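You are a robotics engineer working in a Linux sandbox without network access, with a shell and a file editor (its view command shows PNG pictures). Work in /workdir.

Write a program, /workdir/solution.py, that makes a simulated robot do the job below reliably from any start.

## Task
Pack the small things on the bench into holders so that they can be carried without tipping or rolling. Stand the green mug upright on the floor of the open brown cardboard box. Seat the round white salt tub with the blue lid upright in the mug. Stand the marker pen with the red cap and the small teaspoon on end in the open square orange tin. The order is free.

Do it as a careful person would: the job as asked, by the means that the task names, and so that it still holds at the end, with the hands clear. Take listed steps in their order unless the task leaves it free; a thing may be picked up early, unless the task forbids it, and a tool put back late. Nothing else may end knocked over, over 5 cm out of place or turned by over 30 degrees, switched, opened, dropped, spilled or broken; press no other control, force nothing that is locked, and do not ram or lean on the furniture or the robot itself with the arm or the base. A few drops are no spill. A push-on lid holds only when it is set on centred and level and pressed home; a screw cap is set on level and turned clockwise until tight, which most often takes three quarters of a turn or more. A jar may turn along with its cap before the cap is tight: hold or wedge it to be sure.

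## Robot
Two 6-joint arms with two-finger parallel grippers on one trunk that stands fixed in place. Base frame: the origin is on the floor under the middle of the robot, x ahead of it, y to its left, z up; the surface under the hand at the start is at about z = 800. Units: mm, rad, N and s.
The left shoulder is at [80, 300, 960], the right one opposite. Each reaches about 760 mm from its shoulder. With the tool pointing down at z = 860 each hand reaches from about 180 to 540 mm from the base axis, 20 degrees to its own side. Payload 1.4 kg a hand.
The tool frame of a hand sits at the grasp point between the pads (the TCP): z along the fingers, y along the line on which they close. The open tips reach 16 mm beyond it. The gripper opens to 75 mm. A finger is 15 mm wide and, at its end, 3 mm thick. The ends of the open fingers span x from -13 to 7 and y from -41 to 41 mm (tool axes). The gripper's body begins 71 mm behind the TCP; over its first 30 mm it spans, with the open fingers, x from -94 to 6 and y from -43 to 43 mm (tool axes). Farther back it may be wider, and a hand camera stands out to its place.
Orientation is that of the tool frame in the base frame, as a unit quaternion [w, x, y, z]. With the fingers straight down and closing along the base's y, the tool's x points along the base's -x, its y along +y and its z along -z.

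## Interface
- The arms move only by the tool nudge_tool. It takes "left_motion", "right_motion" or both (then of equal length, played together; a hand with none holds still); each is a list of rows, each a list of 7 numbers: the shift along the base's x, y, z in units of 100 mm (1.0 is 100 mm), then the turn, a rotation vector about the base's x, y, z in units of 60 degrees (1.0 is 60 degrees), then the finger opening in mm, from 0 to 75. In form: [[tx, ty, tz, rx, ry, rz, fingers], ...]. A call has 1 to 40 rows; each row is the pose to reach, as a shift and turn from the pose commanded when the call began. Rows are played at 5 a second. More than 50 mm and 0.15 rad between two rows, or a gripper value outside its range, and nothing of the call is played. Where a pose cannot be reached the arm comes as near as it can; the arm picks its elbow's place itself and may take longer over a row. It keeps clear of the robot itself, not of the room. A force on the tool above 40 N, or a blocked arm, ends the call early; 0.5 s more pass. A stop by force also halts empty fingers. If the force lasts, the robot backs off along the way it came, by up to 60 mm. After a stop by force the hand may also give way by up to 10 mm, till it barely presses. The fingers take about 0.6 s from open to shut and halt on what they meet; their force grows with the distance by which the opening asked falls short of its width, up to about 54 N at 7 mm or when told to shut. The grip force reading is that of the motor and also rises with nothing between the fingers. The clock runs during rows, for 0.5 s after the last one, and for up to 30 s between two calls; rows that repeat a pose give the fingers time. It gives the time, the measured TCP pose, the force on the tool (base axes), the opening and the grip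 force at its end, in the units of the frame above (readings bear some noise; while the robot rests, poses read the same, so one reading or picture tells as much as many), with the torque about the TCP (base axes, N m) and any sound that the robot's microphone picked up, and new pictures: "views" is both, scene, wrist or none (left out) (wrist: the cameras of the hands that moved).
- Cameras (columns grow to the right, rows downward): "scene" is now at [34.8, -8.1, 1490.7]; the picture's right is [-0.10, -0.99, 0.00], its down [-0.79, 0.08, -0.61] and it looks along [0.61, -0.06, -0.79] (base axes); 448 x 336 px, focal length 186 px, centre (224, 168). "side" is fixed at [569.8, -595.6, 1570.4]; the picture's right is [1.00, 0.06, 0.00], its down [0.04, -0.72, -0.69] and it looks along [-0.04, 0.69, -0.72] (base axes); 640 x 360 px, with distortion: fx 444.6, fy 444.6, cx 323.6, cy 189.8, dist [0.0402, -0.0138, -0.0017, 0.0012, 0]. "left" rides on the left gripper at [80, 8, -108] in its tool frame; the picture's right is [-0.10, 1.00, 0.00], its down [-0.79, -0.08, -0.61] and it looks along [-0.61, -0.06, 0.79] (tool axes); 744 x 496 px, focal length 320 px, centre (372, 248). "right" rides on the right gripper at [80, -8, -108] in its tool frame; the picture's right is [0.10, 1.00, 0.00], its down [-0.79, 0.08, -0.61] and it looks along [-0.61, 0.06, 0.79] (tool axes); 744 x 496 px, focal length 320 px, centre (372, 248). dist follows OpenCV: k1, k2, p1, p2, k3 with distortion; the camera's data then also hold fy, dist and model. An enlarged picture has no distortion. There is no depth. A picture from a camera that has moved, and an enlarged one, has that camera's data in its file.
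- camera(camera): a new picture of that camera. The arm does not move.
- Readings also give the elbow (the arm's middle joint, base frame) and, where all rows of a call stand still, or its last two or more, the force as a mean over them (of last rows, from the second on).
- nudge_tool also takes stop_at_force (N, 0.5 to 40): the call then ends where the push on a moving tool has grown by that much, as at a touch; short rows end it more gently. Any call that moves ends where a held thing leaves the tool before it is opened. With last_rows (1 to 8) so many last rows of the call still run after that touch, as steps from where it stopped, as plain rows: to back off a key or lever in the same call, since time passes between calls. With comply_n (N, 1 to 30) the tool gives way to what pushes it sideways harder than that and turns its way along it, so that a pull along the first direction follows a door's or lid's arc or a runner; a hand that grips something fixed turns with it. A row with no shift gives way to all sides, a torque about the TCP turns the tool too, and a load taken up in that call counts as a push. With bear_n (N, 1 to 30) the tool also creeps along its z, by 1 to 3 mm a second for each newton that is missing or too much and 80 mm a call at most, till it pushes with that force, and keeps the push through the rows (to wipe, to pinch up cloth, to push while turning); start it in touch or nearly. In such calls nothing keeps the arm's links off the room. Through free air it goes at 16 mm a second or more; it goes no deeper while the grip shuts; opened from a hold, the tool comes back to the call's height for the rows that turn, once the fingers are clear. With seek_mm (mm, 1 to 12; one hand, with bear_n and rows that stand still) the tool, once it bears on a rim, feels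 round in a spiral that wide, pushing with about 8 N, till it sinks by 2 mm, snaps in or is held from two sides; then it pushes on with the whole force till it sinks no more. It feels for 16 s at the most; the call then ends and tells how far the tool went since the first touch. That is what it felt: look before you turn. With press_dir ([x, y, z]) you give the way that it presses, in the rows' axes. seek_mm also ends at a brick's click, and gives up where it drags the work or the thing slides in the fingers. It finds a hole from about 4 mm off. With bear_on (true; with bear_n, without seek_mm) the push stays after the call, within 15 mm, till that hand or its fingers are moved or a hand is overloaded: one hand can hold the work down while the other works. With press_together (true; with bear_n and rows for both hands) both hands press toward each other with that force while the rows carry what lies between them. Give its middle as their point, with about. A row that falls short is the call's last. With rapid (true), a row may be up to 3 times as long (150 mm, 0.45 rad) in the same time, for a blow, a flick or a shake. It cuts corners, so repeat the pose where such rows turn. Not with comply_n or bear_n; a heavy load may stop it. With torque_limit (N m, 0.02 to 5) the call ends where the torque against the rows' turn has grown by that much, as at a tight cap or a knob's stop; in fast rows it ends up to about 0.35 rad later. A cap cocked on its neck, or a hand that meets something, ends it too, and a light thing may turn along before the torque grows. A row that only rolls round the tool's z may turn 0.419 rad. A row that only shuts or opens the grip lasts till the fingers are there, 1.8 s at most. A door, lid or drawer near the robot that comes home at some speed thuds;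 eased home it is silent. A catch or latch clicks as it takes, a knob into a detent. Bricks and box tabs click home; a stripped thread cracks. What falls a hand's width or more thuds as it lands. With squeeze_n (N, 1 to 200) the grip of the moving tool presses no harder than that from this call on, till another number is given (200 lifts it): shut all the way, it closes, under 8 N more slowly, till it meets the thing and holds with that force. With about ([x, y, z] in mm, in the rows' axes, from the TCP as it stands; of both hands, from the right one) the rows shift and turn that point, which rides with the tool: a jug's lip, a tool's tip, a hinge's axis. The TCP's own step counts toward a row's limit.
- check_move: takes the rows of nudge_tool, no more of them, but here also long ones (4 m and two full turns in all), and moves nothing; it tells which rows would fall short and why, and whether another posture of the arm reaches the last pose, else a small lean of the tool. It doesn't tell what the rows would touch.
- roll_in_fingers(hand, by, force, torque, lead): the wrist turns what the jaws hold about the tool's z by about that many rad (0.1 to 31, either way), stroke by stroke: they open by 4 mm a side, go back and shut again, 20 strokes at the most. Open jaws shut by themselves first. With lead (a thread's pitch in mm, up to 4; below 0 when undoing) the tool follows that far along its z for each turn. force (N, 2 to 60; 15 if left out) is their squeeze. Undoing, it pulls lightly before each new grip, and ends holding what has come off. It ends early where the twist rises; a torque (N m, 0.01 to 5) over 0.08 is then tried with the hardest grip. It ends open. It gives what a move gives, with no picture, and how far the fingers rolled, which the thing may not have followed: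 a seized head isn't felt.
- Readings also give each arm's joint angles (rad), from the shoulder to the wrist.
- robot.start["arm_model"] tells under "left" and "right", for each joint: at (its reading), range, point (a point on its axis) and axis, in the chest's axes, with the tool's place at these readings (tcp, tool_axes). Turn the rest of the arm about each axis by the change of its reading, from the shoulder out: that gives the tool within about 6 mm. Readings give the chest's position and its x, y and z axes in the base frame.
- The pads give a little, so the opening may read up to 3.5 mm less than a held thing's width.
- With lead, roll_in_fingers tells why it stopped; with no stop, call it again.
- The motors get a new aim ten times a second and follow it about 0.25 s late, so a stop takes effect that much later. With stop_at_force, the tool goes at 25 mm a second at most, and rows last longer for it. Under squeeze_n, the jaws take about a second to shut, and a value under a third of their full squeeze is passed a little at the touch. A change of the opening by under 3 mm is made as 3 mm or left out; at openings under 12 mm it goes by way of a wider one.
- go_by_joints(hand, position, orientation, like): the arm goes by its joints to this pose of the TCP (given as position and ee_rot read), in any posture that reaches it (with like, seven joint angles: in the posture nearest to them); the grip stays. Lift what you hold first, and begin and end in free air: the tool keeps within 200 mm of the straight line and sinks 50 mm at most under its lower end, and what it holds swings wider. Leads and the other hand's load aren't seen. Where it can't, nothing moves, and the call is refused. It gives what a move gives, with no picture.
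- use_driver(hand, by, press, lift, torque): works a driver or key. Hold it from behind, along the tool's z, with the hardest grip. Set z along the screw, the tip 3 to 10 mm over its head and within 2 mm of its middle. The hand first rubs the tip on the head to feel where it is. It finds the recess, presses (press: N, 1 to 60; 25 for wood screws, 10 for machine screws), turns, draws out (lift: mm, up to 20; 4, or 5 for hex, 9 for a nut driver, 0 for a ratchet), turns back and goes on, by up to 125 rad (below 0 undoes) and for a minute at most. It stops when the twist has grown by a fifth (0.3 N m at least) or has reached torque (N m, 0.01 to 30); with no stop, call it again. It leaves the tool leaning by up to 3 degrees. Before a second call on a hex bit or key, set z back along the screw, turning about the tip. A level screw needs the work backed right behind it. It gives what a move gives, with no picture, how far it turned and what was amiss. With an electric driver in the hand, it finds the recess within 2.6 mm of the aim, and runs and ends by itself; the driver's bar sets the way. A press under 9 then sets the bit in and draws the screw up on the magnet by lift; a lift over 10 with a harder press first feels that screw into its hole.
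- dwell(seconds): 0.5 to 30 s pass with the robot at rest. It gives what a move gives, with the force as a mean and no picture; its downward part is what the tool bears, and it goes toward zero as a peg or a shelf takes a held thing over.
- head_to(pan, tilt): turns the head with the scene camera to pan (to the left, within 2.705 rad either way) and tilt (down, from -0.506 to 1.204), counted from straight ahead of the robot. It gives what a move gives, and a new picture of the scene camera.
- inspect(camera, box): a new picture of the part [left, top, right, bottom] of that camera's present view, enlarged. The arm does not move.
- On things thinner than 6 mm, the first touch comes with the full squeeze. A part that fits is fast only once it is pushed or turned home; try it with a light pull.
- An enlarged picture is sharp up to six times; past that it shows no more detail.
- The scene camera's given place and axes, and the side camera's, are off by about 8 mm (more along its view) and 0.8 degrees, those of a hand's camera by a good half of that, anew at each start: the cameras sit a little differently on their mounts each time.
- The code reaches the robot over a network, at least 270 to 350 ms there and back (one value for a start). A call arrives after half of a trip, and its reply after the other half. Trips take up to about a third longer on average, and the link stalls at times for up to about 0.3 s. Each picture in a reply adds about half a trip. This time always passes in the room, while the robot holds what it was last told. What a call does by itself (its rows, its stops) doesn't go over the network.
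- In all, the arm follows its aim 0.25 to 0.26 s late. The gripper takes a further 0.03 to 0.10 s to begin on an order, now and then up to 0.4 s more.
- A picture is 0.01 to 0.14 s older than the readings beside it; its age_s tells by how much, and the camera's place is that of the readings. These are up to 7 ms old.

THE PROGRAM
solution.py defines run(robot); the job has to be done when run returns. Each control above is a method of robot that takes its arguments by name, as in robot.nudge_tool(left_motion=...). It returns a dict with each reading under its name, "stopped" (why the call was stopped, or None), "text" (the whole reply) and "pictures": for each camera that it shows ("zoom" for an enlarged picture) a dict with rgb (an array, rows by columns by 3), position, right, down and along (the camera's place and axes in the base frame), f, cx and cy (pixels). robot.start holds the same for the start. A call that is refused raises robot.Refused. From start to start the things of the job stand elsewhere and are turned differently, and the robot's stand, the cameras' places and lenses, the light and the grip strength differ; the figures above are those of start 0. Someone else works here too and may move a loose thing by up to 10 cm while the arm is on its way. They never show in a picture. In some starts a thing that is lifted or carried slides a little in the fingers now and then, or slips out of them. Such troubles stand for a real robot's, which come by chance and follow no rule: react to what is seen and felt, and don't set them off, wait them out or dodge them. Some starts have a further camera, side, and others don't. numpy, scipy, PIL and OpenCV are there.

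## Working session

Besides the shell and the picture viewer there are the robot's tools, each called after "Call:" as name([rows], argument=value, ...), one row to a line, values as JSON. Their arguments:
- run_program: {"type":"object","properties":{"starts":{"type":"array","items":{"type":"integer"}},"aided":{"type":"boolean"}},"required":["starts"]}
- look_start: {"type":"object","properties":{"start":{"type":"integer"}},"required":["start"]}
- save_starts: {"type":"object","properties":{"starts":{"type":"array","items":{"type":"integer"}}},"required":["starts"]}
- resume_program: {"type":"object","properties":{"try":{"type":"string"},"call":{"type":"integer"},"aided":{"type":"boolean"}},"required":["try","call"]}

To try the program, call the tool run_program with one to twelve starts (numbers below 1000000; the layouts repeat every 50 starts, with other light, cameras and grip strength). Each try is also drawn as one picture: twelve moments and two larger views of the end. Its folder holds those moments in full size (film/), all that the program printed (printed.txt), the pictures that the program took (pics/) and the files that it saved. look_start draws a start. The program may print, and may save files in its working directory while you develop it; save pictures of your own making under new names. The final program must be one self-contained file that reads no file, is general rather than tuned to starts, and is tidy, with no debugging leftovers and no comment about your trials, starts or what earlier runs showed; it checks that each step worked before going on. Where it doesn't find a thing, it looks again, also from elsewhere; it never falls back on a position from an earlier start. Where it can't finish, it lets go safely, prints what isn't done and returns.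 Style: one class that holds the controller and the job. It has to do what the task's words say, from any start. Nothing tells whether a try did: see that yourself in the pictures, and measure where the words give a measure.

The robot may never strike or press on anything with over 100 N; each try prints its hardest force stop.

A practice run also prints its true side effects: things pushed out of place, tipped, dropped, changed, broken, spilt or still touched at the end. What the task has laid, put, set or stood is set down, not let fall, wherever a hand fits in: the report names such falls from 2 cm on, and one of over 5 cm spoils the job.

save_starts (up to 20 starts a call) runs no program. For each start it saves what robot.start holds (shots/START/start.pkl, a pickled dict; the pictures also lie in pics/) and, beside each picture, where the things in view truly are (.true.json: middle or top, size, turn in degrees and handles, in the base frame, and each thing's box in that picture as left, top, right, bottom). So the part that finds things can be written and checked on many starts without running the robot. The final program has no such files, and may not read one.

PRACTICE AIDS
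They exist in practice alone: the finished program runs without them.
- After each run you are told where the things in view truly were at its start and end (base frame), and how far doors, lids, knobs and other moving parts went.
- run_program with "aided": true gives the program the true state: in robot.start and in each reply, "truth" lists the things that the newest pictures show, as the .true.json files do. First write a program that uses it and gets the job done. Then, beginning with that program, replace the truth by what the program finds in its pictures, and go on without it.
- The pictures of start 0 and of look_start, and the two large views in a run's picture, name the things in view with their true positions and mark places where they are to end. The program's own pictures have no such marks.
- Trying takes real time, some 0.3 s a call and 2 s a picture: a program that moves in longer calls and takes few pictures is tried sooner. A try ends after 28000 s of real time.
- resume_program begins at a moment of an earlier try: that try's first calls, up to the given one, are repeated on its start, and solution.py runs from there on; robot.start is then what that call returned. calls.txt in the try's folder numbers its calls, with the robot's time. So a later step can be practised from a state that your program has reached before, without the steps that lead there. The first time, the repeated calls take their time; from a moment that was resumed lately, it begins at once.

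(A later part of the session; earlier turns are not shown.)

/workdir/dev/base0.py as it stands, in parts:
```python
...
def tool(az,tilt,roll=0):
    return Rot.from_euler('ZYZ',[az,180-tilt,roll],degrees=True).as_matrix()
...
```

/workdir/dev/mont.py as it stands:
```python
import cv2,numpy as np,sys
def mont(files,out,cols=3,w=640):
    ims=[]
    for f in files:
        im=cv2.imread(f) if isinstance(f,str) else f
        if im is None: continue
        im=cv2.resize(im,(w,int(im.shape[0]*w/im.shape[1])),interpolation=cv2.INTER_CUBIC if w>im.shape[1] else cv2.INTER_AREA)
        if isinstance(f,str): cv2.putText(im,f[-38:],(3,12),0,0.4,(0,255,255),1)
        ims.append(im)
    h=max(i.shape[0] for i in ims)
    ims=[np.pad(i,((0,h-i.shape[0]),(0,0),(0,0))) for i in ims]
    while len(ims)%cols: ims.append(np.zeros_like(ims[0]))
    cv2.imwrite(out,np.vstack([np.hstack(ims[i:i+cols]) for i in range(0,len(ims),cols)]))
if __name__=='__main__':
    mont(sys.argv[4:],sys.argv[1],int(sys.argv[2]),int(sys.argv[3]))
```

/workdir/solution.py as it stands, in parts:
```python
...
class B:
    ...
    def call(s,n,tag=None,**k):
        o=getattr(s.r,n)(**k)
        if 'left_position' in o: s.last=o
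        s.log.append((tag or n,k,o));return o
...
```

```bash
cd /workdir; grep CHK runs/005_start1/out.txt | sed -E 's/(, [0-9]+){4,}/.../' | cut -c1-330; cd runs/005_start1/pics; F=($(ls *.png | tail -14)); echo ${F[@]}; python3 /workdir/dev/mont.py /tmp/m1.png 3 640 ${F[1]} ${F[3]} ${F[6]} ${F[8]} ${F[9]} ${F[10]} ${F[11]} ${F[12]} ${F[13]}; cd /workdir/dev; python3 -c "
from base0 import *
for s in range(0,40,5):
    d=pickle.load(open(f'../shots/{s}/start.pkl','rb'));h='left';R=Rot.from_quat(d[h+'_ee_rot'],scalar_first=True).as_matrix();p=d['pictures'][h]
    print(R.T@(p['position']-d[h+'_position']),R.T@p['along']*1000,R.T@p['right']*1000,p['f'])
"
```

```text
CHK left hand would fall short: row 30... (row 30: the arm is stretched; short by 3.0 mm and 0.0 rad; no clear posture reaches the last pose from here; it does with the tool turned by [0.0, -0.524, 0.0] rad about the base axes)
CHK left hand would fall short: row 27... (row 27: joint 4 at its end (1 is at the shoulder); short by 3.0 mm and 0.0 rad; no clear posture reaches the last pose from here; it does with the tool turned by [0.192, -0.192, 0.0] rad about the base axes)
CHK left hand would fall short: row 29, 30 (row 29: joint 6 at its end (1 is at the shoulder); short by 4.0 mm and 0.052 rad; no clear posture reaches the last pose from here; it does with the tool turned by [-0.209, -0.157, 0.0] rad about the base axes)
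CHK left hand would fall short: row 30... (row 30: the arm would meet the robot's body; short by 8.0 mm and 0.0 rad; no clear posture reaches the last pose from here)
CHK left hand would fall short: row 31... (row 31: the arm would meet the robot's body; short by 6.0 mm and 0.0 rad; no clear posture reaches the last pose from here)
CHK left hand would fall short: row 21... (row 21: joint 5 at its end (1 is at the shoulder); short by 4.0 mm and 0.052 rad; no clear posture reaches the last pose from here; it does with the tool turned by [0.367, -0.052, 0.367] rad about the base axes)
027_right.png 028_right.png 030_right.png 031_right.png 033_right.png 034_right.png 035_zoom.png 040_left.png 041_left.png 043_left.png 045_left.png 047_left.png 051_zoom.png 054_zoom.png
[  80.8    7.7 -108. ] [-608.4  -59.7  791.3] [-99.  995.1  -1. ] 320.4
[  80.7    7.4 -107.9] [-608.6  -58.1  791.3] [-98.7 995.2  -2.9] 320.4
[  80.9    7.6 -107.7] [-608.6  -60.   791.2] [-98.  995.1   0. ] 320.4
[  80.9    7.8 -107.8] [-609.2  -60.5  790.7] [-98.5 995.1   0.1] 320.4
[  80.9    7.5 -107.7] [-609.6  -59.8  790.4] [-98.5 995.1  -0.7] 320.4
[  80.8    7.7 -107.6] [-611.3  -59.4  789.2] [-98.2 995.2  -1.2] 320.4
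[  80.9    7.1 -107.7] [-610.7  -59.6  789.6] [-97.2 995.2  -0.1] 320.4
[  81.     8.  -107.6] [-609.7  -62.3  790.2] [-100.6  994.8    0.7] 320.4
```

View /tmp/m1.png

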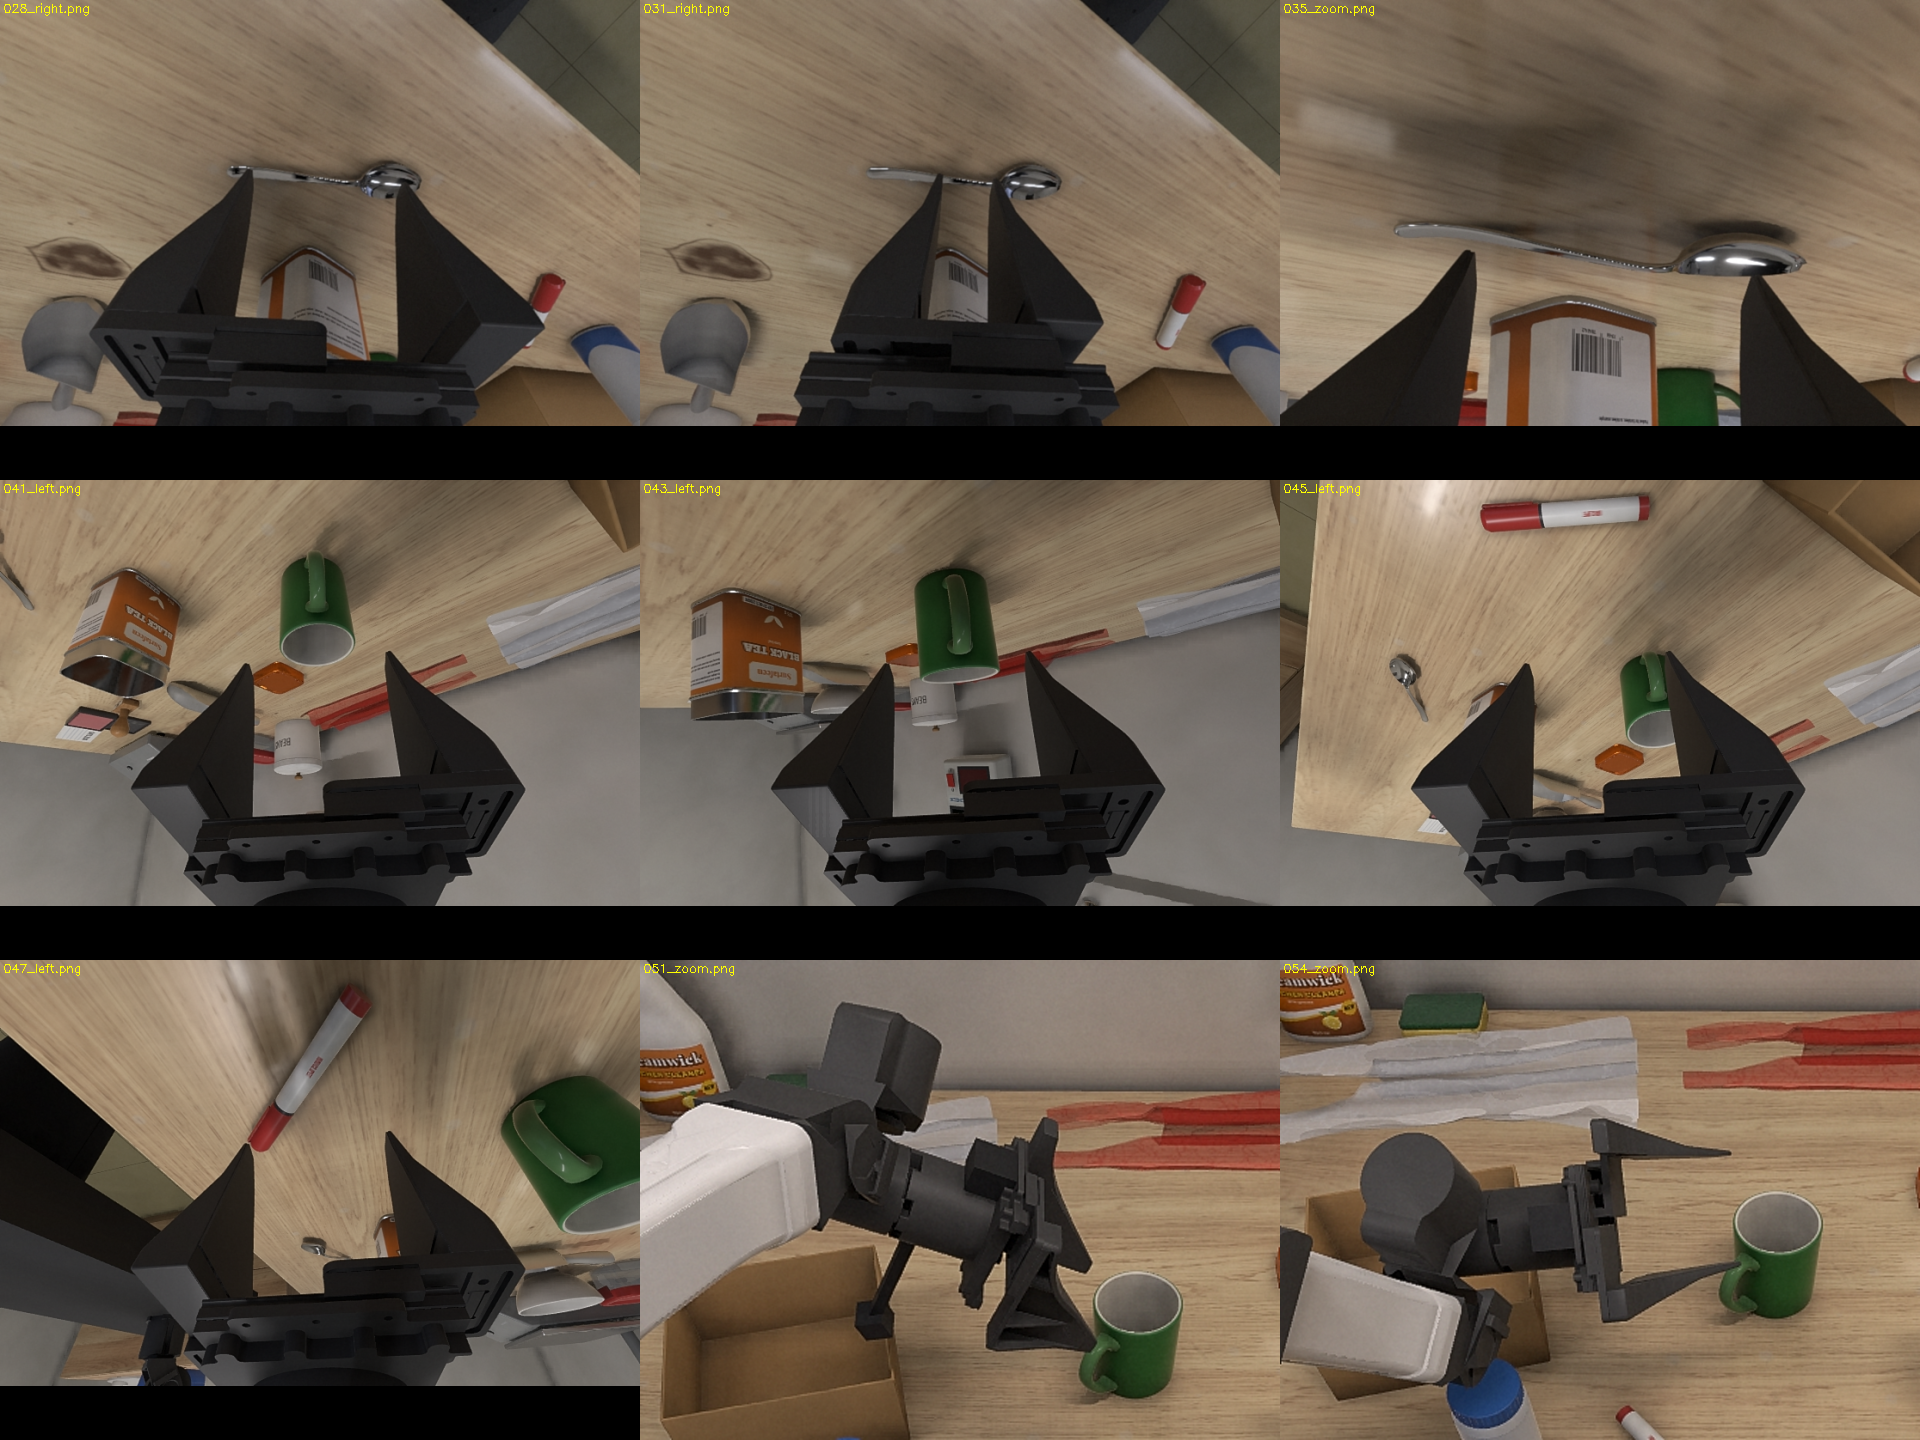

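```bash
mkdir -p /workdir/dev/src; cd /workdir/dev; cat > src/10_geometry.py <<'E'
"""Pack a mug, a salt tub, a marker pen and a teaspoon into their holders.

The head camera maps the wood grain of the bench.  Each hand picture is matched to that map,
which tells where the hand truly is and trains a model of the arm's reading errors.  Things
are found by fitting their shapes to colour maps.  Every grasp and path is checked for reach
and clearance before it is played, and every step is checked by sight afterwards.

Units are mm and rad.  A pose is a 4 x 4 matrix; most helpers take stacks of them.
"""
from types import SimpleNamespace as Bunch

import cv2
import numpy as np
from scipy.linalg import block_diag
from scipy.spatial.transform import Rotation

DEG = np.pi / 180
AHEAD, LEFT, UP = np.eye(3)
BENCH = 800.0
SIDE = {"left": 1, "right": -1}
WIDE_OPEN = 75.0


# ---------------------------------------------------------------------------------- geometry

def norm(vectors):
    return np.linalg.norm(vectors, axis=-1)


def unit(vectors):
    return vectors / (norm(vectors)[..., None] + 1e-9)


def dot(a, b):
    return np.sum(a * b, axis=-1)


def wrap(angle):
    return (angle + np.pi) % (2 * np.pi) - np.pi


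def along(axis, lengths):
    return np.multiply.outer(lengths, axis)


def heading(angle):
    return along(AHEAD, np.cos(angle)) + along(LEFT, np.sin(angle))


def bearing(vectors):
    return np.arctan2(vectors[..., 1], vectors[..., 0])


def grid(*axes):
    """All combinations of the given values, one to a row."""
    return np.stack(np.meshgrid(*axes, indexing="ij"), -1).reshape(-1, len(axes)).astype(float)


def frame(position=(0, 0, 0), rotation=np.eye(3)):
    position = np.asarray(position, float)
    pose = np.zeros(np.broadcast_shapes(position.shape[:-1], rotation.shape[:-2]) + (4, 4))
    pose[..., :3, :3], pose[..., :3, 3], pose[..., 3, 3] = rotation, position, 1
    return pose


def spin(vectors):
    """Rotation matrices of rotation vectors."""
    vectors = np.asarray(vectors, float)
    return Rotation.from_rotvec(vectors.reshape(-1, 3)).as_matrix().reshape(vectors.shape + (3,))


def turn(axis, angle):
    return frame(rotation=spin(along(axis, angle)))


def place_of(pose):
    return pose[..., :3, 3]


def axis_of(pose, index):
    return pose[..., :3, index]


def inverse(pose):
    back = np.swapaxes(pose[..., :3, :3], -1, -2)
    return frame(-dot(back, place_of(pose)[..., None, :]), back)


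def apply(pose, points):
    """Points (..., n, 3) of the pose's frame in the frame that the pose is given in."""
    return points @ np.swapaxes(pose[..., :3, :3], -1, -2) + place_of(pose)[..., None, :]


def shifted(pose, shift):
    return frame(shift) @ pose


def nudged(pose, step):
    """The pose shifted by step[:3] and turned about its own origin by step[3:]."""
    return frame(place_of(pose) + step[..., :3], spin(step[..., 3:]) @ pose[..., :3, :3])


def step_to(goal, start):
    """The step that nudges start to goal."""
    rotation = goal[..., :3, :3] @ np.swapaxes(start[..., :3, :3], -1, -2)
    vectors = Rotation.from_matrix(rotation.reshape(-1, 3, 3)).as_rotvec()
    return np.concatenate([place_of(goal) - place_of(start),
                           vectors.reshape(rotation.shape[:-1])], -1)


def tool_pose(position, yaw, lean, bank=0.0):
    """A tool whose fingers lean from straight down toward the heading yaw."""
    return frame(position) @ turn(UP, yaw) @ turn(AHEAD, bank) @ turn(LEFT, np.pi - lean)


def tool_angles(pose):
    """Yaw, lean and bank of a tool pose."""
    closing = axis_of(pose, 1)
    return (wrap(bearing(closing) - np.pi / 2), np.arctan2(-pose[..., 2, 0], -pose[..., 2, 2]),
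            np.arcsin(np.clip(closing[..., 2], -1, 1)))


# -------------------------------------------------------------------------------------- arms

UPPER_ARM, FOREARM, WRIST_LINK = 264.0, 252.2, 74.0
FOREARM_BEND = np.arctan2(60, 245)
WRIST = np.array([[-44.0, 0.0, -166.3]])


def arm_base(hand):
    return np.array([60.0, 300.0 * SIDE[hand], 960.0])


def solve_arm(hand, tool):
    """The six joints for tool poses; slack is roughly the room left to a limit, in mm."""
    base, wrist = arm_base(hand), apply(tool, WRIST)[..., 0, :]
    fingers = axis_of(tool, 2)
    swing = bearing(wrist - base)
    out, across = heading(swing), heading(swing + np.pi / 2)
    pitch = wrap(np.arctan2(-fingers[..., 2], dot(fingers, out)) - 1) + 1
    link = out * np.cos(pitch)[..., None] - along(UP, np.sin(pitch))
    shoulder, knuckle = base + 20 * out, wrist - WRIST_LINK * link
    span = norm(knuckle - shoulder)

    def corner(a, b, opposite):
        return np.arccos(np.clip((a * a + b * b - opposite ** 2) / (2 * a * b), -1, 1))

    lift = (np.arctan2(dot(knuckle - shoulder, out), (knuckle - shoulder)[..., 2])
            - corner(UPPER_ARM, span, FOREARM))
    fold = np.pi + FOREARM_BEND - corner(UPPER_ARM, FOREARM, span)
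    nod = pitch - lift - fold + np.pi / 2
    wag = np.arcsin(np.clip(dot(fingers, across), -1, 1))
    roll = np.arctan2(dot(axis_of(tool, 0), across), dot(axis_of(tool, 1), across))
    elbow = shoulder + UPPER_ARM * (out * np.sin(lift)[..., None] + along(UP, np.cos(lift)))
    room = np.min([1.5 - abs(swing), 1.3 + lift, 2.95 - fold, 1.536 - abs(nod),
                   1.35 - abs(wag), 2.04 - abs(roll)], axis=0)
    return Bunch(
        angles=np.stack([swing, lift, fold, nod, wag, roll], -1),
        points=np.stack([base + 0 * out, shoulder, elbow, knuckle, wrist, wrist], -2),
        axes=np.stack([UP + 0 * out, across, across, across, np.cross(link, across), fingers], -2),
        slack=np.minimum(UPPER_ARM + FOREARM - span, 150 * room))


def error_terms(hand, tool, load):
    """How each likely fault of an arm would move the tool: (..., 6, faults), and its joints."""
    arm, tip = solve_arm(hand, tool), place_of(tool)[..., None, :]

    def turning(axes, points):
        return np.concatenate([np.cross(axes, tip - points), axes], -1)

    def sliding(axes):
        return np.concatenate([axes, 0 * axes], -1)

    def torque(weight, point):
        return dot(np.cross(point - arm.points, -weight * UP), arm.axes) / 1000

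    gravity = (torque(10, arm.points[..., 2:3, :]) * [1, 1, 0, 0, 0, 0]
               + torque(10, arm.points[..., 3:4, :]) * [1, 1, 1, 0, 0, 0]
               + torque(8, apply(tool, WRIST * [1, 1, 0.66])) + torque(load, tip))
    joints, own = turning(arm.axes, arm.points), np.swapaxes(tool[..., :3, :3], -1, -2)
    fixed = np.broadcast_to(np.eye(3), own.shape)
    terms = [joints * DEG * (gravity * [0, 0.15, 0.2, 0.8, 0.5, 0])[..., None],
             joints * DEG * np.array([1, 1, 1.5, 4, 3, 2])[:, None],
             sliding(own) * 5, turning(own, tip) * 0.5 * DEG,
             sliding(fixed) * 15, turning(fixed, arm_base(hand)) * DEG]
    return np.swapaxes(np.concatenate(terms, -2), -1, -2), arm.angles


def likeness(angles, others):
    """How much of the error that no listed fault explains two postures share."""
    distance = norm(angles[..., None, :] - others) ** 2
    return np.exp(-distance / 0.7) + 0.2 * np.exp(-distance / 0.04)


UNEXPLAINED = np.array([1.3, 1.3, 1.3, 0.2 * DEG, 0.2 * DEG, 0.2 * DEG]) ** 2


E
cat > src/20_views.py <<'E'
# ---------------------------------------------------------------------------------- pictures

MAP_CORNER = np.array([170.0, -640.0, BENCH])
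MAP_SHAPE = (820, 1240)


def camera_pose(picture):
    axes = np.array([picture["right"], picture["down"], picture["along"]], float).T
    return frame(picture["position"], Rotation.from_matrix(axes).as_matrix())


def make_view(picture, pose):
    rgb = np.asarray(picture["rgb"], np.float32)
    return Bunch(rgb=rgb, pose=pose, f=picture["f"], seen=np.ones(rgb.shape[:2], np.float32),
                 centre=np.array([picture["cx"], picture["cy"]]) - 0.5, colours=None)


def project(view, points, pose=None):
    pose = view.pose if pose is None else pose
    local = (points - place_of(pose)) @ pose[:3, :3]
    return local[..., :2] / np.maximum(local[..., 2:], 1.0) * view.f + view.centre


def sight_lines(view, pixels):
    """Directions of pixels in the camera's own frame."""
    slopes = (np.asarray(pixels, float) - view.centre) / view.f
    return np.concatenate([slopes, np.ones_like(slopes[..., :1])], -1)


def meet_level(pose, lines, level=BENCH):
    rays = lines @ pose[:3, :3].T
    return place_of(pose) + rays * (level - pose[2, 3]) / np.minimum(rays[..., 2:], -1e-3)


def sample(image, pixels):
    """Image values at an (n, m, 2) array of pixels; zero outside."""
    return cv2.remap(image, np.clip(pixels, -9, 9999).astype(np.float32), None, cv2.INTER_LINEAR)


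def blur(image, sigma):
    return cv2.GaussianBlur(image, (0, 0), sigma)


def blur_within(image, mask, sigma):
    return blur(image * mask, sigma) / (blur(mask, sigma) + 1e-4)


def shades(rgb):
    """Log red over green, log green over blue, and log brightness."""
    logs = np.log(rgb + 6)
    return np.stack([logs[..., 0] - logs[..., 1], logs[..., 1] - logs[..., 2],
                     np.log(rgb.mean(-1) + 6)], -1)


def wood_shade(views):
    """The shades of the bare bench as one camera renders it."""
    core = grid(np.arange(360, 800, 8), np.arange(-400, 400, 8), [BENCH])[None]
    found = np.concatenate([shades(sample(blur(v.rgb, 1.5) * v.seen[..., None],
                                          project(v, core)))[0] for v in views])
    found = found[(found[:, 0] > 0.02) & (found[:, 1] > 0.02)]
    return np.median(found[found[:, 2] > np.percentile(found[:, 2], 30)], axis=0)


def map_points(rows=slice(None), columns=slice(None)):
    x, y = np.meshgrid(np.arange(MAP_SHAPE[0])[rows], np.arange(MAP_SHAPE[1])[columns],
                       indexing="ij")
    return MAP_CORNER + np.stack([x, y, 0 * x], -1)


def grain(view, points, usable=True):
    """The wood grain at bench points, evened to unit contrast, and where it shows."""
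    pixels = project(view, points)
    rgb = sample(blur(view.rgb, 0.5), pixels)
    tone = shades(blur(rgb, 1.5)) - view.wood
    bare = (usable & (sample(view.seen, pixels) > 0.99) & (abs(tone[..., 0]) < 0.07)
            & (abs(tone[..., 1] + 0.02) < 0.15) & (tone[..., 2] > -0.8))
    bare = cv2.erode(bare.astype(np.float32), np.ones((5, 5)))
    grey = np.log(rgb.mean(-1) + 6)
    fine = (blur_within(grey, bare, 0.8) - blur_within(grey, bare, 2.5)) * bare
    return fine / (np.sqrt(blur_within(fine * fine, bare, 6)) + 0.002), bare


def match_grain(view, bench_map, reach, spacing):
    """Pixels of a hand picture and the bench points whose grain they show."""
    half, eye = 18, place_of(view.pose)
    radius = min(2.6 * (eye[2] - BENCH), 420)
    low = np.maximum(eye[:2] - MAP_CORNER[:2] - radius, 0).astype(int)
    points = map_points(*(slice(at, at + max(int(2 * radius), 50)) for at in low))
    pattern, bare = grain(view, points, norm(points[..., :2] - eye[:2]) < radius)
    cover = cv2.blur(bare, (2 * half + 1,) * 2)[half:-half:spacing, half:-half:spacing]
    padded = np.pad(bench_map, reach)
    seen, found = [], []
    for i, j in np.argwhere(cover > 0.6) * spacing:
        size, (a, b) = 2 * half + 1, low + (i, j)
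        score = cv2.matchTemplate(padded[a:a + size + 2 * reach, b:b + size + 2 * reach],
                                  pattern[i:i + size, j:j + size], cv2.TM_CCORR) / size ** 2
        u, v = np.unravel_index(score.argmax(), score.shape)
        if min(u, v) > 0 and max(u, v) < 2 * reach and score[u, v] > 0.13:
            before, after = score[[u - 1, u], [v, v - 1]], score[[u + 1, u], [v, v + 1]]
            peak = (u, v) + (before - after) / (2 * (before + after - 2 * score[u, v]) - 1e-9)
            seen.append(points[i + half, j + half])
            found.append(seen[-1] + np.append(peak - reach, 0))
    return project(view, np.reshape(seen, (-1, 3))), np.reshape(found, (-1, 3))


def register(view, bench_map, reach):
    """Match a hand picture to the map from its rough pose: (pixels, bench points) or None."""
    view = Bunch(**vars(view))
    lens = np.array([[view.f, 0, view.centre[0]], [0, view.f, view.centre[1]], [0, 0, 1]])
    spacing = int(np.clip((view.pose[2, 3] - BENCH) / 12, 9, 22))
    for reach, tolerance in ((reach, 2.5), (7, 1.5), (4, 1.0)):
        pixels, points = match_grain(view, bench_map, reach, spacing)
        if len(pixels) < 25:
            return None
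        agree = cv2.findHomography(pixels, points[:, :2], cv2.RANSAC, tolerance)[1][:, 0] > 0
        if agree.sum() < 15:
            return None
        pixels, points, start = pixels[agree], points[agree], inverse(view.pose)
        vector, shift = cv2.solvePnPRefineLM(points, pixels, lens, None,
                                             cv2.Rodrigues(start[:3, :3])[0], start[:3, 3:].copy())
        view.pose = inverse(frame(shift[:, 0], spin(vector[:, 0])))
    return (pixels, points) if agree.mean() > 0.7 and len(pixels) >= 30 else None


def slopes_of(function, steps):
    """A function's value at zero and its derivatives there."""
    value = function(0 * steps)
    return value, np.stack([(function(step) - value) / step.sum() for step in np.diag(steps)], -1)


def find_fingertip(grey, guess):
    """The middle of a finger's last few rows of pixels; the finger is dark and points up."""
    left, top = np.round(guess).astype(int) - 40
    window = cv2.resize(blur(grey[top:top + 80, left:left + 80], 0.6), None, fx=4, fy=4)
    level = (np.percentile(window, 3) + np.median(window)) / 2
    _, labels, stats, _ = cv2.connectedComponentsWithStats((window < level).astype(np.uint8))
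    finger = 1 + np.argmax(stats[1:, cv2.CC_STAT_AREA])
    rows, columns = np.nonzero(labels[:stats[finger, cv2.CC_STAT_TOP] + 24] == finger)
    return np.array([left + (columns.mean() - 1.5) / 4, top + (rows.mean() - 1.5) / 4])


E
cat src/10_geometry.py src/20_views.py > /tmp/g.py; cat > /tmp/t.py <<'E'
import sys,pickle;sys.path.insert(0,'/tmp')
from g import *
np.set_printoptions(precision=2,suppress=True,linewidth=200)
def tips(o,h,w=75):
    T=frame(o[h+'_position'],Rotation.from_quat(o[h+'_ee_rot'],scalar_first=True).as_matrix());p=o['pictures'][h]
    v=make_view(p,inverse(T)@camera_pose(p));g=project(v,np.array([[4,-w/2-1,14],[4,w/2+1,14]]))
    return v,np.array([find_fingertip(v.rgb.mean(-1),x) for x in g])
for h in SIDE:
    A=[];M=[]
    for s in range(40):
        v,t=tips(pickle.load(open(f'/workdir/shots/{s}/start.pkl','rb')),h);A.append(t);M.append(v.pose)
    A=np.array(A);d=A[:,1]-A[:,0];ok=(abs(d[:,1]-np.median(d[:,1]))<4)&(abs(d[:,0]-np.median(d[:,0]))<18)
    M=np.mean(M,0);print(h,ok.sum(),M[:3].round(4).tolist(),A[ok].mean(0).ravel(),A[ok].std(0).ravel(),d[ok].std(0))
    r=sight_lines(v,A[ok].mean(0))@M[:3,:3].T
    for z in (12,14,16):print(z,(M[:3,3]+r*(z-M[2,3])/r[:,2:]).ravel())
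log=pickle.load(open('/workdir/runs/005_start1/log.pkl','rb'))
for t,k,o in log:
    if t=='nudge_tool' and 'right' in o.get('pictures',{}) and o['right_width']>20:
        v,tp=tips(o,'right',o['right_width']);r=sight_lines(v,tp)@M[:3,:3].T;print(o['right_width'],(M[:3,3]+r*(14-M[2,3])/r[:,2:]).ravel())
E
python3 /tmp/t.py
```

```text
left 36 [[-0.098, -0.7869, -0.6092, 80.8382], [0.9952, -0.0777, -0.0597, 7.6124], [-0.0004, -0.6121, 0.7908, -107.7637]] [282.68 220.63 459.89 205.87] [8.47 6.61 8.96 6.96] [6.96 1.11]
12 [  7.46 -39.18  12.     7.35  38.57  12.  ]
14 [  6.23 -39.96  14.     6.12  39.09  14.  ]
16 [  5.01 -40.75  16.     4.89  39.61  16.  ]
right 39 [[0.0975, -0.7871, -0.6091, 79.8227], [0.9952, 0.0769, 0.06, -8.1705], [-0.0003, -0.612, 0.7908, -107.4053]] [282.54 205.52 460.44 220.4 ] [6.31 7.27 7.57 6.81] [6.45 1.21]
12 [  6.76 -39.21  12.     6.77  38.56  12.  ]
14 [  5.53 -39.73  14.     5.54  39.34  14.  ]
16 [  4.31 -40.25  16.     4.32  40.13  16.  ]
75.0 [  8.62 -36.94  14.     8.33  42.98  14.  ]
75.0 [  8.47 -37.07  14.    11.04  42.33  14.  ]
50.0 [  9.32 -24.01  14.     8.72  30.25  14.  ]
25.0 [  9.4  -11.19  14.    17.83  25.54  14.  ]
75.0 [  8.62 -36.97  14.    14.18  46.68  14.  ]
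```

```bash
cd /workdir/dev; cat > src/60_base.py <<'E'
# ----------------------------------------------------------------------------------- the job

FINGERTIPS = np.array([[5.9, -39.5, 14.0], [5.9, 39.5, 14.0]])
WORK_AREA = grid([215, 900], [-560, 500], [BENCH, BENCH + 90])
HEAD_ZOOM = 1050.0


class Packer:
    """Controls the robot and does the packing."""

    def __init__(self, robot):
        self.robot, self.state = robot, robot.start
        self.hands = {
            hand: Bunch(opening=WIDE_OPEN, load=0.0, wood=None, sightings=[], model=None,
                        held=None, grip=None,
                        mount=inverse(self.reading(hand)) @ camera_pose(self.state["pictures"][hand]))
            for hand in SIDE}
        self.head = self.overview = self.bench_map = None
        self.poses = {}

    # ---- readings and plain moves

    def call(self, control, **arguments):
        reply = getattr(self.robot, control)(**arguments)
        if "left_position" in reply:
            self.state = reply
        return reply

    def reading(self, hand):
        w, x, y, z = self.state[hand + "_ee_rot"]
        return frame(self.state[hand + "_position"], Rotation.from_quat([x, y, z, w]).as_matrix())

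    def error(self, hand, readings):
        """The learnt step from tool poses as read to where they truly are."""
        model = self.hands[hand].model
        if model is None:
            return np.zeros(readings.shape[:-2] + (6,))
        terms, angles = error_terms(hand, readings, self.hands[hand].load)
        return terms @ model.faults + likeness(angles, model.angles) @ model.rest

    def tool(self, hand):
        reading = self.reading(hand)
        return nudged(reading, self.error(hand, reading))

    def as_read(self, hand, poses, rounds=3):
        readings = poses
        for _ in range(rounds):
            readings = nudged(poses, -self.error(hand, readings))
        return readings

    def nudge(self, hand, steps, **options):
        rows = np.asarray(steps) / ([100] * 3 + [np.pi / 3] * 3)
        rows = [row + [float(self.hands[hand].opening)] for row in rows.tolist()]
        return self.call("nudge_tool", **{hand + "_motion": rows}, **options)

    def follow(self, hand, path, pace):
        """Run along a dense path of true poses at pace mm a row; False if the arm was stopped."""
        path = self.as_read(hand, path)
        steps = step_to(path[1:], path[:-1])
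        rows = np.maximum(norm(steps[:, :3]) / pace, norm(steps[:, 3:]) / min(pace / 250, 0.13))
        rows = np.append(0, np.cumsum(rows + 1e-6))
        count = int(np.ceil(rows[-1])) + 2
        speeds = np.minimum(np.minimum(np.arange(count), np.arange(count)[::-1]) + 1, 3)
        at = np.interp(np.cumsum(speeds) / speeds.sum() * rows[-1], rows, np.arange(len(rows)))
        index = np.minimum(at.astype(int), len(steps) - 1)
        poses = nudged(path[index], steps[index] * (at - index)[:, None])
        start = path[0]
        for first in range(0, count, 22):
            part = poses[first:first + 22]
            if self.nudge(hand, step_to(part, start))["stopped"]:
                return False
            start = part[-1]
        return True

    # ---- pictures

    def head_view(self, points):
        """An enlarged head picture, stitched from as many tiles as it takes to show the points."""
        head = self.head
        height, width = head.seen.shape
        pixels = np.clip(project(head, points), 0, [width - 1, height - 1])
        scale = min(HEAD_ZOOM / head.f, 6.0)
        tile = np.array([width, height]) / scale
        counts = 1 + np.maximum(np.ceil((np.ptp(pixels, axis=0) - tile) / (0.96 * tile)), 0)
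        size = tile * (1 + 0.96 * (counts - 1))
        corner = (pixels.min(0) + pixels.max(0) - size) / 2
        centre, canvas = (head.centre - corner) * scale, tuple((size * scale).astype(int))
        total = 0
        for index in grid(np.arange(counts[0]), np.arange(counts[1])):
            low = np.clip(corner + 0.5 + 0.96 * tile * index, 0, [width, height] - tile)
            box = np.append(low, low + tile).tolist()
            picture = self.call("inspect", camera="scene", box=box)["pictures"]["zoom"]
            part = make_view(picture, head.pose)
            ratio = head.f * scale / part.f
            warp = np.column_stack([np.eye(2) * ratio, centre - ratio * part.centre])
            total = total + cv2.warpAffine(np.dstack([part.rgb, part.seen]), warp, canvas)
        return Bunch(rgb=total[..., :3] / np.maximum(total[..., 3:], 1e-3), pose=head.pose,
                     f=head.f * scale, centre=centre, wood=head.wood, colours=None,
                     seen=(total[..., 3] > 0.5).astype(np.float32))

    def hand_view(self, hand):
        """A hand picture, placed by the readings and the error model."""
        picture = self.call("camera", camera=hand)["pictures"][hand]
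        mount = self.hands[hand].mount
        reading = camera_pose(picture) @ inverse(mount)
        view = make_view(picture, None)
        view.hand, view.reading, view.wood = hand, reading, self.hands[hand].wood
        self.place_view(view)
        return view

    def place_view(self, view):
        state = self.hands[view.hand]
        tool = nudged(view.reading, self.error(view.hand, view.reading))
        view.pose = tool @ shifted(state.mount, getattr(state, "mount_error", (0, 0, 0)))

    # ---- calibration

    def anchor(self, view, reach=16):
        """Fix a hand picture's pose by the wood grain and learn from it, where that works."""
        match = register(view, self.bench_map, reach)
        if match is None:
            return False
        state = self.hands[view.hand]
        pixels, points = (part[::len(part) // 100 + 1] for part in match)
        terms, angles = error_terms(view.hand, view.reading, state.load)
        state.sightings.append(Bunch(
            view=view, pixels=pixels, lines=apply(inverse(self.head.pose), points), terms=terms,
            angles=angles, error=self.error(view.hand, view.reading)))
        self.adjust([view.hand], head_free=False)
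        return True

    def adjust(self, hands, head_free):
        """Find the hand poses, and the head camera's if it is free, that best explain all matches."""
        def covariance(sightings):
            terms = np.concatenate([one.terms for one in sightings])
            angles = np.array([one.angles for one in sightings])
            shared = likeness(angles, angles) + 0.06 * np.eye(len(angles))
            return terms @ terms.T + np.kron(shared, np.diag(UNEXPLAINED))

        def camera(one, step=0):
            state = self.hands[one.view.hand]
            return nudged(one.view.reading, one.error + step) @ shifted(state.mount, state.mount_error)

        def misfit(one, step):
            points = meet_level(nudged(self.head.pose, head_step + step[:6]), one.lines)
            return (project(one.view, points, camera(one, step[6:])) - one.pixels).ravel() / 0.6

        groups = [self.hands[hand].sightings for hand in hands]
        sightings, head_step = sum(groups, []), np.zeros(6)
        head_spread = np.repeat([6, 0.6 * DEG], 3) * (1 if head_free else 1e-4)
        priors = [np.linalg.inv(covariance(group)) for group in groups]
        prior = block_diag(np.diag(head_spread ** -2.0), *priors)
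        for _ in range(4):
            normal = prior.copy()
            pull = -prior @ np.concatenate([head_step] + [one.error for one in sightings])
            for number, one in enumerate(sightings, 1):
                value, slopes = slopes_of(lambda step: misfit(one, step),
                                          np.tile(np.repeat([1e-2, 1e-5], 3), 2))
                index = np.r_[:6, 6 * number:6 * number + 6]
                normal[np.ix_(index, index)] += slopes.T @ slopes
                pull[index] -= slopes.T @ value
            steps = np.linalg.solve(normal, pull).reshape(-1, 6)
            head_step = head_step + steps[0]
            for one, step in zip(sightings, steps[1:]):
                one.error = one.error + step
        self.head.pose = self.overview.pose = nudged(self.head.pose, head_step)
        for one in sightings:
            one.view.pose = camera(one)
        for hand, group, weight in zip(hands, groups, priors):
            weights = weight @ np.concatenate([one.error for one in group])
            self.hands[hand].model = Bunch(
                faults=np.concatenate([one.terms for one in group]).T @ weights,
                angles=np.array([one.angles for one in group]),
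                rest=weights.reshape(-1, 6) * UNEXPLAINED)

    def find_mount_error(self, hand, views):
        """How far the camera sits from its nominal place, judged by where the fingertips show."""
        mount, view = self.hands[hand].mount, views[0]
        grey = np.percentile([one.rgb.mean(-1) for one in views], 75, axis=0).astype(np.float32)
        tips = [find_fingertip(grey, guess) for guess in project(view, FINGERTIPS, mount)]
        lines = unit(sight_lines(view, tips) @ mount[:3, :3].T)
        across = np.eye(3) - lines[:, :, None] * lines[:, None, :]
        eye = np.linalg.solve(across.sum(0), np.einsum("nij,nj->i", across, FINGERTIPS))
        return eye - place_of(mount)

    def calibrate_hand(self, hand):
        side, state, views = SIDE[hand], self.hands[hand], []
        for x, y, yaw, lean in ((420, 240, -10, 5), (480, 130, 45, 10), (560, 80, -25, 25),
                                (420, -20, -100, 10), (420, 200, -20, 30)):
            self.travel(hand, tool_pose([x, side * y, BENCH + 190], side * yaw * DEG, lean * DEG))
            views.append(self.hand_view(hand))
        self.park(hand)
        state.mount_error, state.wood = self.find_mount_error(hand, views), wood_shade(views)
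        for _ in range(2):
            for view in list(views):
                view.wood = state.wood
                self.place_view(view)
                if self.anchor(view, reach=40 if state.model else 75):
                    views = [other for other in views if other is not view]

    def calibrate(self):
        for hand in SIDE:
            start = self.tool(hand)
            self.follow(hand, line(start, shifted(start, 95 * UP)), 30)
            self.park(hand)
        picture = self.call("head_to", pan=0.0, tilt=0.95)["pictures"]["scene"]
        self.head = make_view(picture, camera_pose(picture))
        self.head.wood = wood_shade([self.head])
        self.overview = self.head_view(WORK_AREA)
        self.bench_map = grain(self.overview, map_points())[0]
        for hand in SIDE:
            self.calibrate_hand(hand)
        self.adjust(list(SIDE), head_free=True)
        self.bench_map = grain(self.overview, map_points())[0]

E
cat > wrap.py <<'E'


# DEV WRAPPER
import pickle as _pk, sys as _sys, time as _time, traceback as _tb
_run = run
class _Proxy:
    def __init__(s, robot):
        s._r = robot; s.start = robot.start; s.Refused = robot.Refused; s.log = [('start', {}, s._pack(robot.start))]
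    def _pack(s, o):
        o = dict(o)
        if o.get('pictures'):
            o['pictures'] = {c: dict(p, rgb=cv2.imencode('.png', np.asarray(p['rgb'], np.uint8))[1]) for c, p in o['pictures'].items()}
        return o
    def __getattr__(s, n):
        def f(**k):
            try: o = getattr(s._r, n)(**k)
            except s.Refused as e:
                s.log.append((n, k, str(e))); raise
            s.log.append((n, k, s._pack(o)))
            if o.get('stopped') or 'out of reach' in o['text']: print('!!', len(s.log) - 1, o.get('stopped'), [l[:160] for l in o['text'].split('\n') if 'out of reach' in l])
            return o
        return f
def run(robot):
    np.set_printoptions(precision=1, suppress=True, linewidth=200)
    p = _Proxy(robot); so = _sys.stdout; _sys.stdout = out = open('out.txt', 'w'); t = _time.process_time()
    try: _run(p)
    except Exception: _tb.print_exc(file=out); print('CRASH', _tb.format_exc()[-300:], file=so)
    finally:
        print('cpu', _time.process_time() - t); _sys.stdout = so; out.close(); _pk.dump(p.log, open('log.pkl', 'wb'))
E
cat > collect.py <<'E'
    def travel(self, hand, goal):
        self.follow(hand, line(self.tool(hand), goal), 40)

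    def park(self, hand):
        self.travel(hand, tool_pose([230, 430 * SIDE[hand], 1070], 35 * DEG * SIDE[hand], 30 * DEG))


def line(a, b):
    return nudged(a, np.linspace(0, 1, 20)[:, None] * step_to(b, a))


def run(robot):
    job = Packer(robot); job.calibrate(); run.job = job
    for h, s in job.hands.items(): print(h, s.mount_error, [len(o.pixels) for o in s.sightings], s.wood)
    return job
E
cat src/10_geometry.py src/20_views.py src/60_base.py collect.py wrap.py > ../solution.py
cat > replay.py <<'E'
import pickle,cv2,numpy as np
def unpack(o):
    o=dict(o)
    if o.get('pictures'):o['pictures']={c:dict(p,rgb=cv2.imdecode(p['rgb'],1) if p['rgb'].ndim<3 else p['rgb']) for c,p in o['pictures'].items()}
    return o
class End(BaseException):pass
class Fake:
    class Refused(Exception):pass
    def __init__(s,d,upto=10**9):
        s.log=pickle.load(open(d+'/log.pkl','rb'));s.start=unpack(s.log[0][2]);s.i=0;s.upto=upto
    def __getattr__(s,n):
        def f(**k):
            s.i+=1
            if s.i>=min(len(s.log),s.upto) or s.log[s.i][0]!=n:raise End(f'{s.i} {n}')
            if isinstance(s.log[s.i][2],str):raise s.Refused(s.log[s.i][2])
            return unpack(s.log[s.i][2])
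        return f
E
df -h /workdir | tail -1; python3 -c "import ast;ast.parse(open('../solution.py').read())"
```

```text
/dev/vda        252G  1.8G   80G   3% /
```

Call:
run_program(starts=[0,31], aided=true)

```text
start 0: the program ran to its end; ended at 61 s after 42 calls; force stops 0; side effects: none; picture: runs/006_start0/film.png
truly, at the start (base frame, mm): mug middle [713.0, -25.0, 847.0], turned 79.0 degrees; bag box top [719.0, 260.0, 804.0], turned -63.0 degrees; salt tub middle [417.0, 206.0, 861.0], turned 164.0 degrees; marker pen middle [508.0, 200.0, 809.0], turned 112.0 degrees; black tea tin middle [438.0, -27.0, 856.0], turned 5.0 degrees; teaspoon middle [620.0, -196.0, 807.0], turned -168.0 degrees; box for folded bags middle [719.0, 260.0, 845.0], turned -63.0 degrees; rubber stamp middle [680.0, -490.0, 839.0], turned -90.0 degrees; left packing bench drawer middle [673.0, 188.0, 672.0], slid to 0.0 (shut 0.0, open 620.0); right packing bench drawer middle [673.0, -528.0, 672.0], slid to 0.0 (shut 0.0, open 620.0); flour scoop middle [810.0, -345.0, 821.0], turned 0.0 degrees; ink pad middle [690.0, -620.0, 808.0], turned -90.0 degrees
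truly, at the end (base frame, mm): mug middle [713.0, -25.0, 847.0], turned 79.0 degrees; bag box top [719.0, 260.0, 804.0], turned -63.0 degrees; salt tub middle [417.0, 206.0, 861.0], turned 164.0 degrees; marker pen middle [508.0, 200.0, 809.0], turned 112.0 degrees; black tea tin middle [438.0, -27.0, 856.0], turned 5.0 degrees; teaspoon middle [620.0, -196.0, 807.0], turned -168.0 degrees
truly, parts that move: left packing bench drawer slides from 0 (shut) to 620 (open) mm: 0 at the start, 0 to 0 on the way, 0 at the end; right packing bench drawer slides from 0 (shut) to 620 (open) mm: 0 at the start, 0 to 0 on the way, 0 at the end

start 31: the program ran to its end; ended at 65 s after 42 calls; force stops 0; side effects: none; picture: runs/006_start31/film.png
truly, at the start (base frame, mm): mug middle [804.0, -62.0, 847.0], turned -28.0 degrees; salt tub middle [422.0, 235.0, 861.0], turned -22.0 degrees; marker pen middle [553.0, 82.0, 809.0], turned 129.0 degrees; black tea tin middle [527.0, -131.0, 856.0], turned -10.0 degrees; teaspoon middle [374.0, -154.0, 807.0], turned -178.0 degrees; rubber stamp middle [630.0, -590.0, 839.0], turned -90.0 degrees; flour scoop middle [760.0, -445.0, 821.0], turned 0.0 degrees; lid middle [780.0, -280.0, 809.0], turned -90.0 degrees; left packing bench drawer middle [623.0, 88.0, 672.0], slid to 0.0 (shut 0.0, open 620.0); box for folded bags middle [740.0, 209.0, 845.0], turned 11.0 degrees; right packing bench drawer middle [623.0, -628.0, 672.0], slid to 0.0 (shut 0.0, open 620.0)
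truly, at the end (base frame, mm): mug middle [804.0, -62.0, 847.0], turned -28.0 degrees; salt tub middle [422.0, 235.0, 861.0], turned -22.0 degrees; marker pen middle [553.0, 82.0, 809.0], turned 129.0 degrees; black tea tin middle [527.0, -131.0, 856.0], turned -10.0 degrees; teaspoon middle [374.0, -154.0, 807.0], turned -178.0 degrees
truly, parts that move: left packing bench drawer slides from 0 (shut) to 620 (open) mm: 0 at the start, 0 to 0 on the way, 0 at the end; right packing bench drawer slides from 0 (shut) to 620 (open) mm: 0 at the start, 0 to 0 on the way, 0 at the end
```

```bash
cd /workdir; tail -n 12 runs/006*/out.txt; du -sh runs/006*
```

```text
==> runs/006_start0/out.txt <==
!! 23 None ['left hand out of reach, approached as far as the arm can: row 8 (row 8: joint 4 at its end (1 is at the shoulder); short by 9.0 mm and 0.052 rad)']
!! 25 None ['left hand out of reach, approached as far as the arm can: row 8 (row 8: joint 4 at its end (1 is at the shoulder); short by 13.0 mm and 0.122 rad)']
!! 27 None ['left hand out of reach, approached as far as the arm can: row 9 (row 9: joint 4 at its end (1 is at the shoulder); short by 7.0 mm and 0.07 rad)']
!! 34 None ['right hand out of reach, approached as far as the arm can: row 8 (row 8: joint 4 at its end (1 is at the shoulder); short by 14.0 mm and 0.105 rad)']
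!! 36 None ['right hand out of reach, approached as far as the arm can: row 6 (row 6: joint 4 at its end (1 is at the shoulder); short by 9.0 mm and 0.07 rad)']
!! 38 None ['right hand out of reach, approached as far as the arm can: row 9 (row 9: joint 4 at its end (1 is at the shoulder); short by 6.0 mm and 0.07 rad)']
left [-1.2  2.7  0.6] [84, 74, 74, 89, 98] [0.2 0.3 4.7]
right [-5.8 -3.4  4.5] [99, 78, 96, 96, 93] [0.2 0.2 4.6]
cpu 10.666708187

==> runs/006_start31/out.txt <==
!! 23 None ['left hand out of reach, approached as far as the arm can: row 8 (row 8: joint 4 at its end (1 is at the shoulder); short by 15.0 mm and 0.105 rad)']
!! 25 None ['left hand out of reach, approached as far as the arm can: row 6 (row 6: joint 4 at its end (1 is at the shoulder); short by 8.0 mm and 0.052 rad)']
!! 27 None ['left hand out of reach, approached as far as the arm can: row 9 (row 9: joint 4 at its end (1 is at the shoulder); short by 11.0 mm and 0.122 rad)']
!! 34 None ['right hand out of reach, approached as far as the arm can: row 8 (row 8: joint 4 at its end (1 is at the shoulder); short by 15.0 mm and 0.105 rad)']
!! 36 None ['right hand out of reach, approached as far as the arm can: row 7 (row 7: joint 4 at its end (1 is at the shoulder); short by 15.0 mm and 0.122 rad)']
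!! 38 None ['right hand out of reach, approached as far as the arm can: row 11 (row 11: joint 4 at its end (1 is at the shoulder); short by 6.0 mm and 0.07 rad)']
left [-2.1  3.7  0.2] [96, 91, 80, 75, 83] [0.1 0.2 4.8]
right [ 8.  -0.6  2. ] [89, 78, 90, 88, 80] [0.1 0.2 4.9]
cpu 12.632745131
23M	runs/006_start0
25M	runs/006_start31
```

```bash
cd /workdir/dev; cat > /tmp/t.py <<'E'
from g import *
np.set_printoptions(precision=0,suppress=True,linewidth=200)
P=[tool_pose([230,430,1070],35*DEG,30*DEG)]+[tool_pose([x,y,985],a*DEG,l*DEG) for x,y,a,l in ((420,240,-10,5),(420,170,35,12),(560,80,-25,25),(340,-10,-100,15),(420,200,-20,30))]
for a,b in zip(P,P[1:]+P[:1]):
    s=solve_arm('left',nudged(a,np.linspace(0,1,20)[:,None]*step_to(b,a)));print(s.slack.min().round(),s.angles[-1]/DEG)
E
PYTHONPATH=/tmp python3 /tmp/t.py
sed -i 's/((420, 240, -10, 5), (480, 130, 45, 10), (560, 80, -25, 25),/((420, 240, -10, 5), (420, 170, 35, 12), (560, 80, -25, 25),/; s/(420, -20, -100, 10), (420, 200, -20, 30))/(340, -10, -100, 15), (420, 200, -20, 30))/; s/BENCH + 190\]/BENCH + 185]/' src/60_base.py; cat src/10_geometry.py src/20_views.py src/60_base.py collect.py wrap.py > ../solution.py
```

```text
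Traceback (most recent call last):
  File "/tmp/t.py", line 1, in <module>
    from g import *
  File "/tmp/g.py", line 12, in <module>
    import cv2
ModuleNotFoundError: No module named 'cv2'
```

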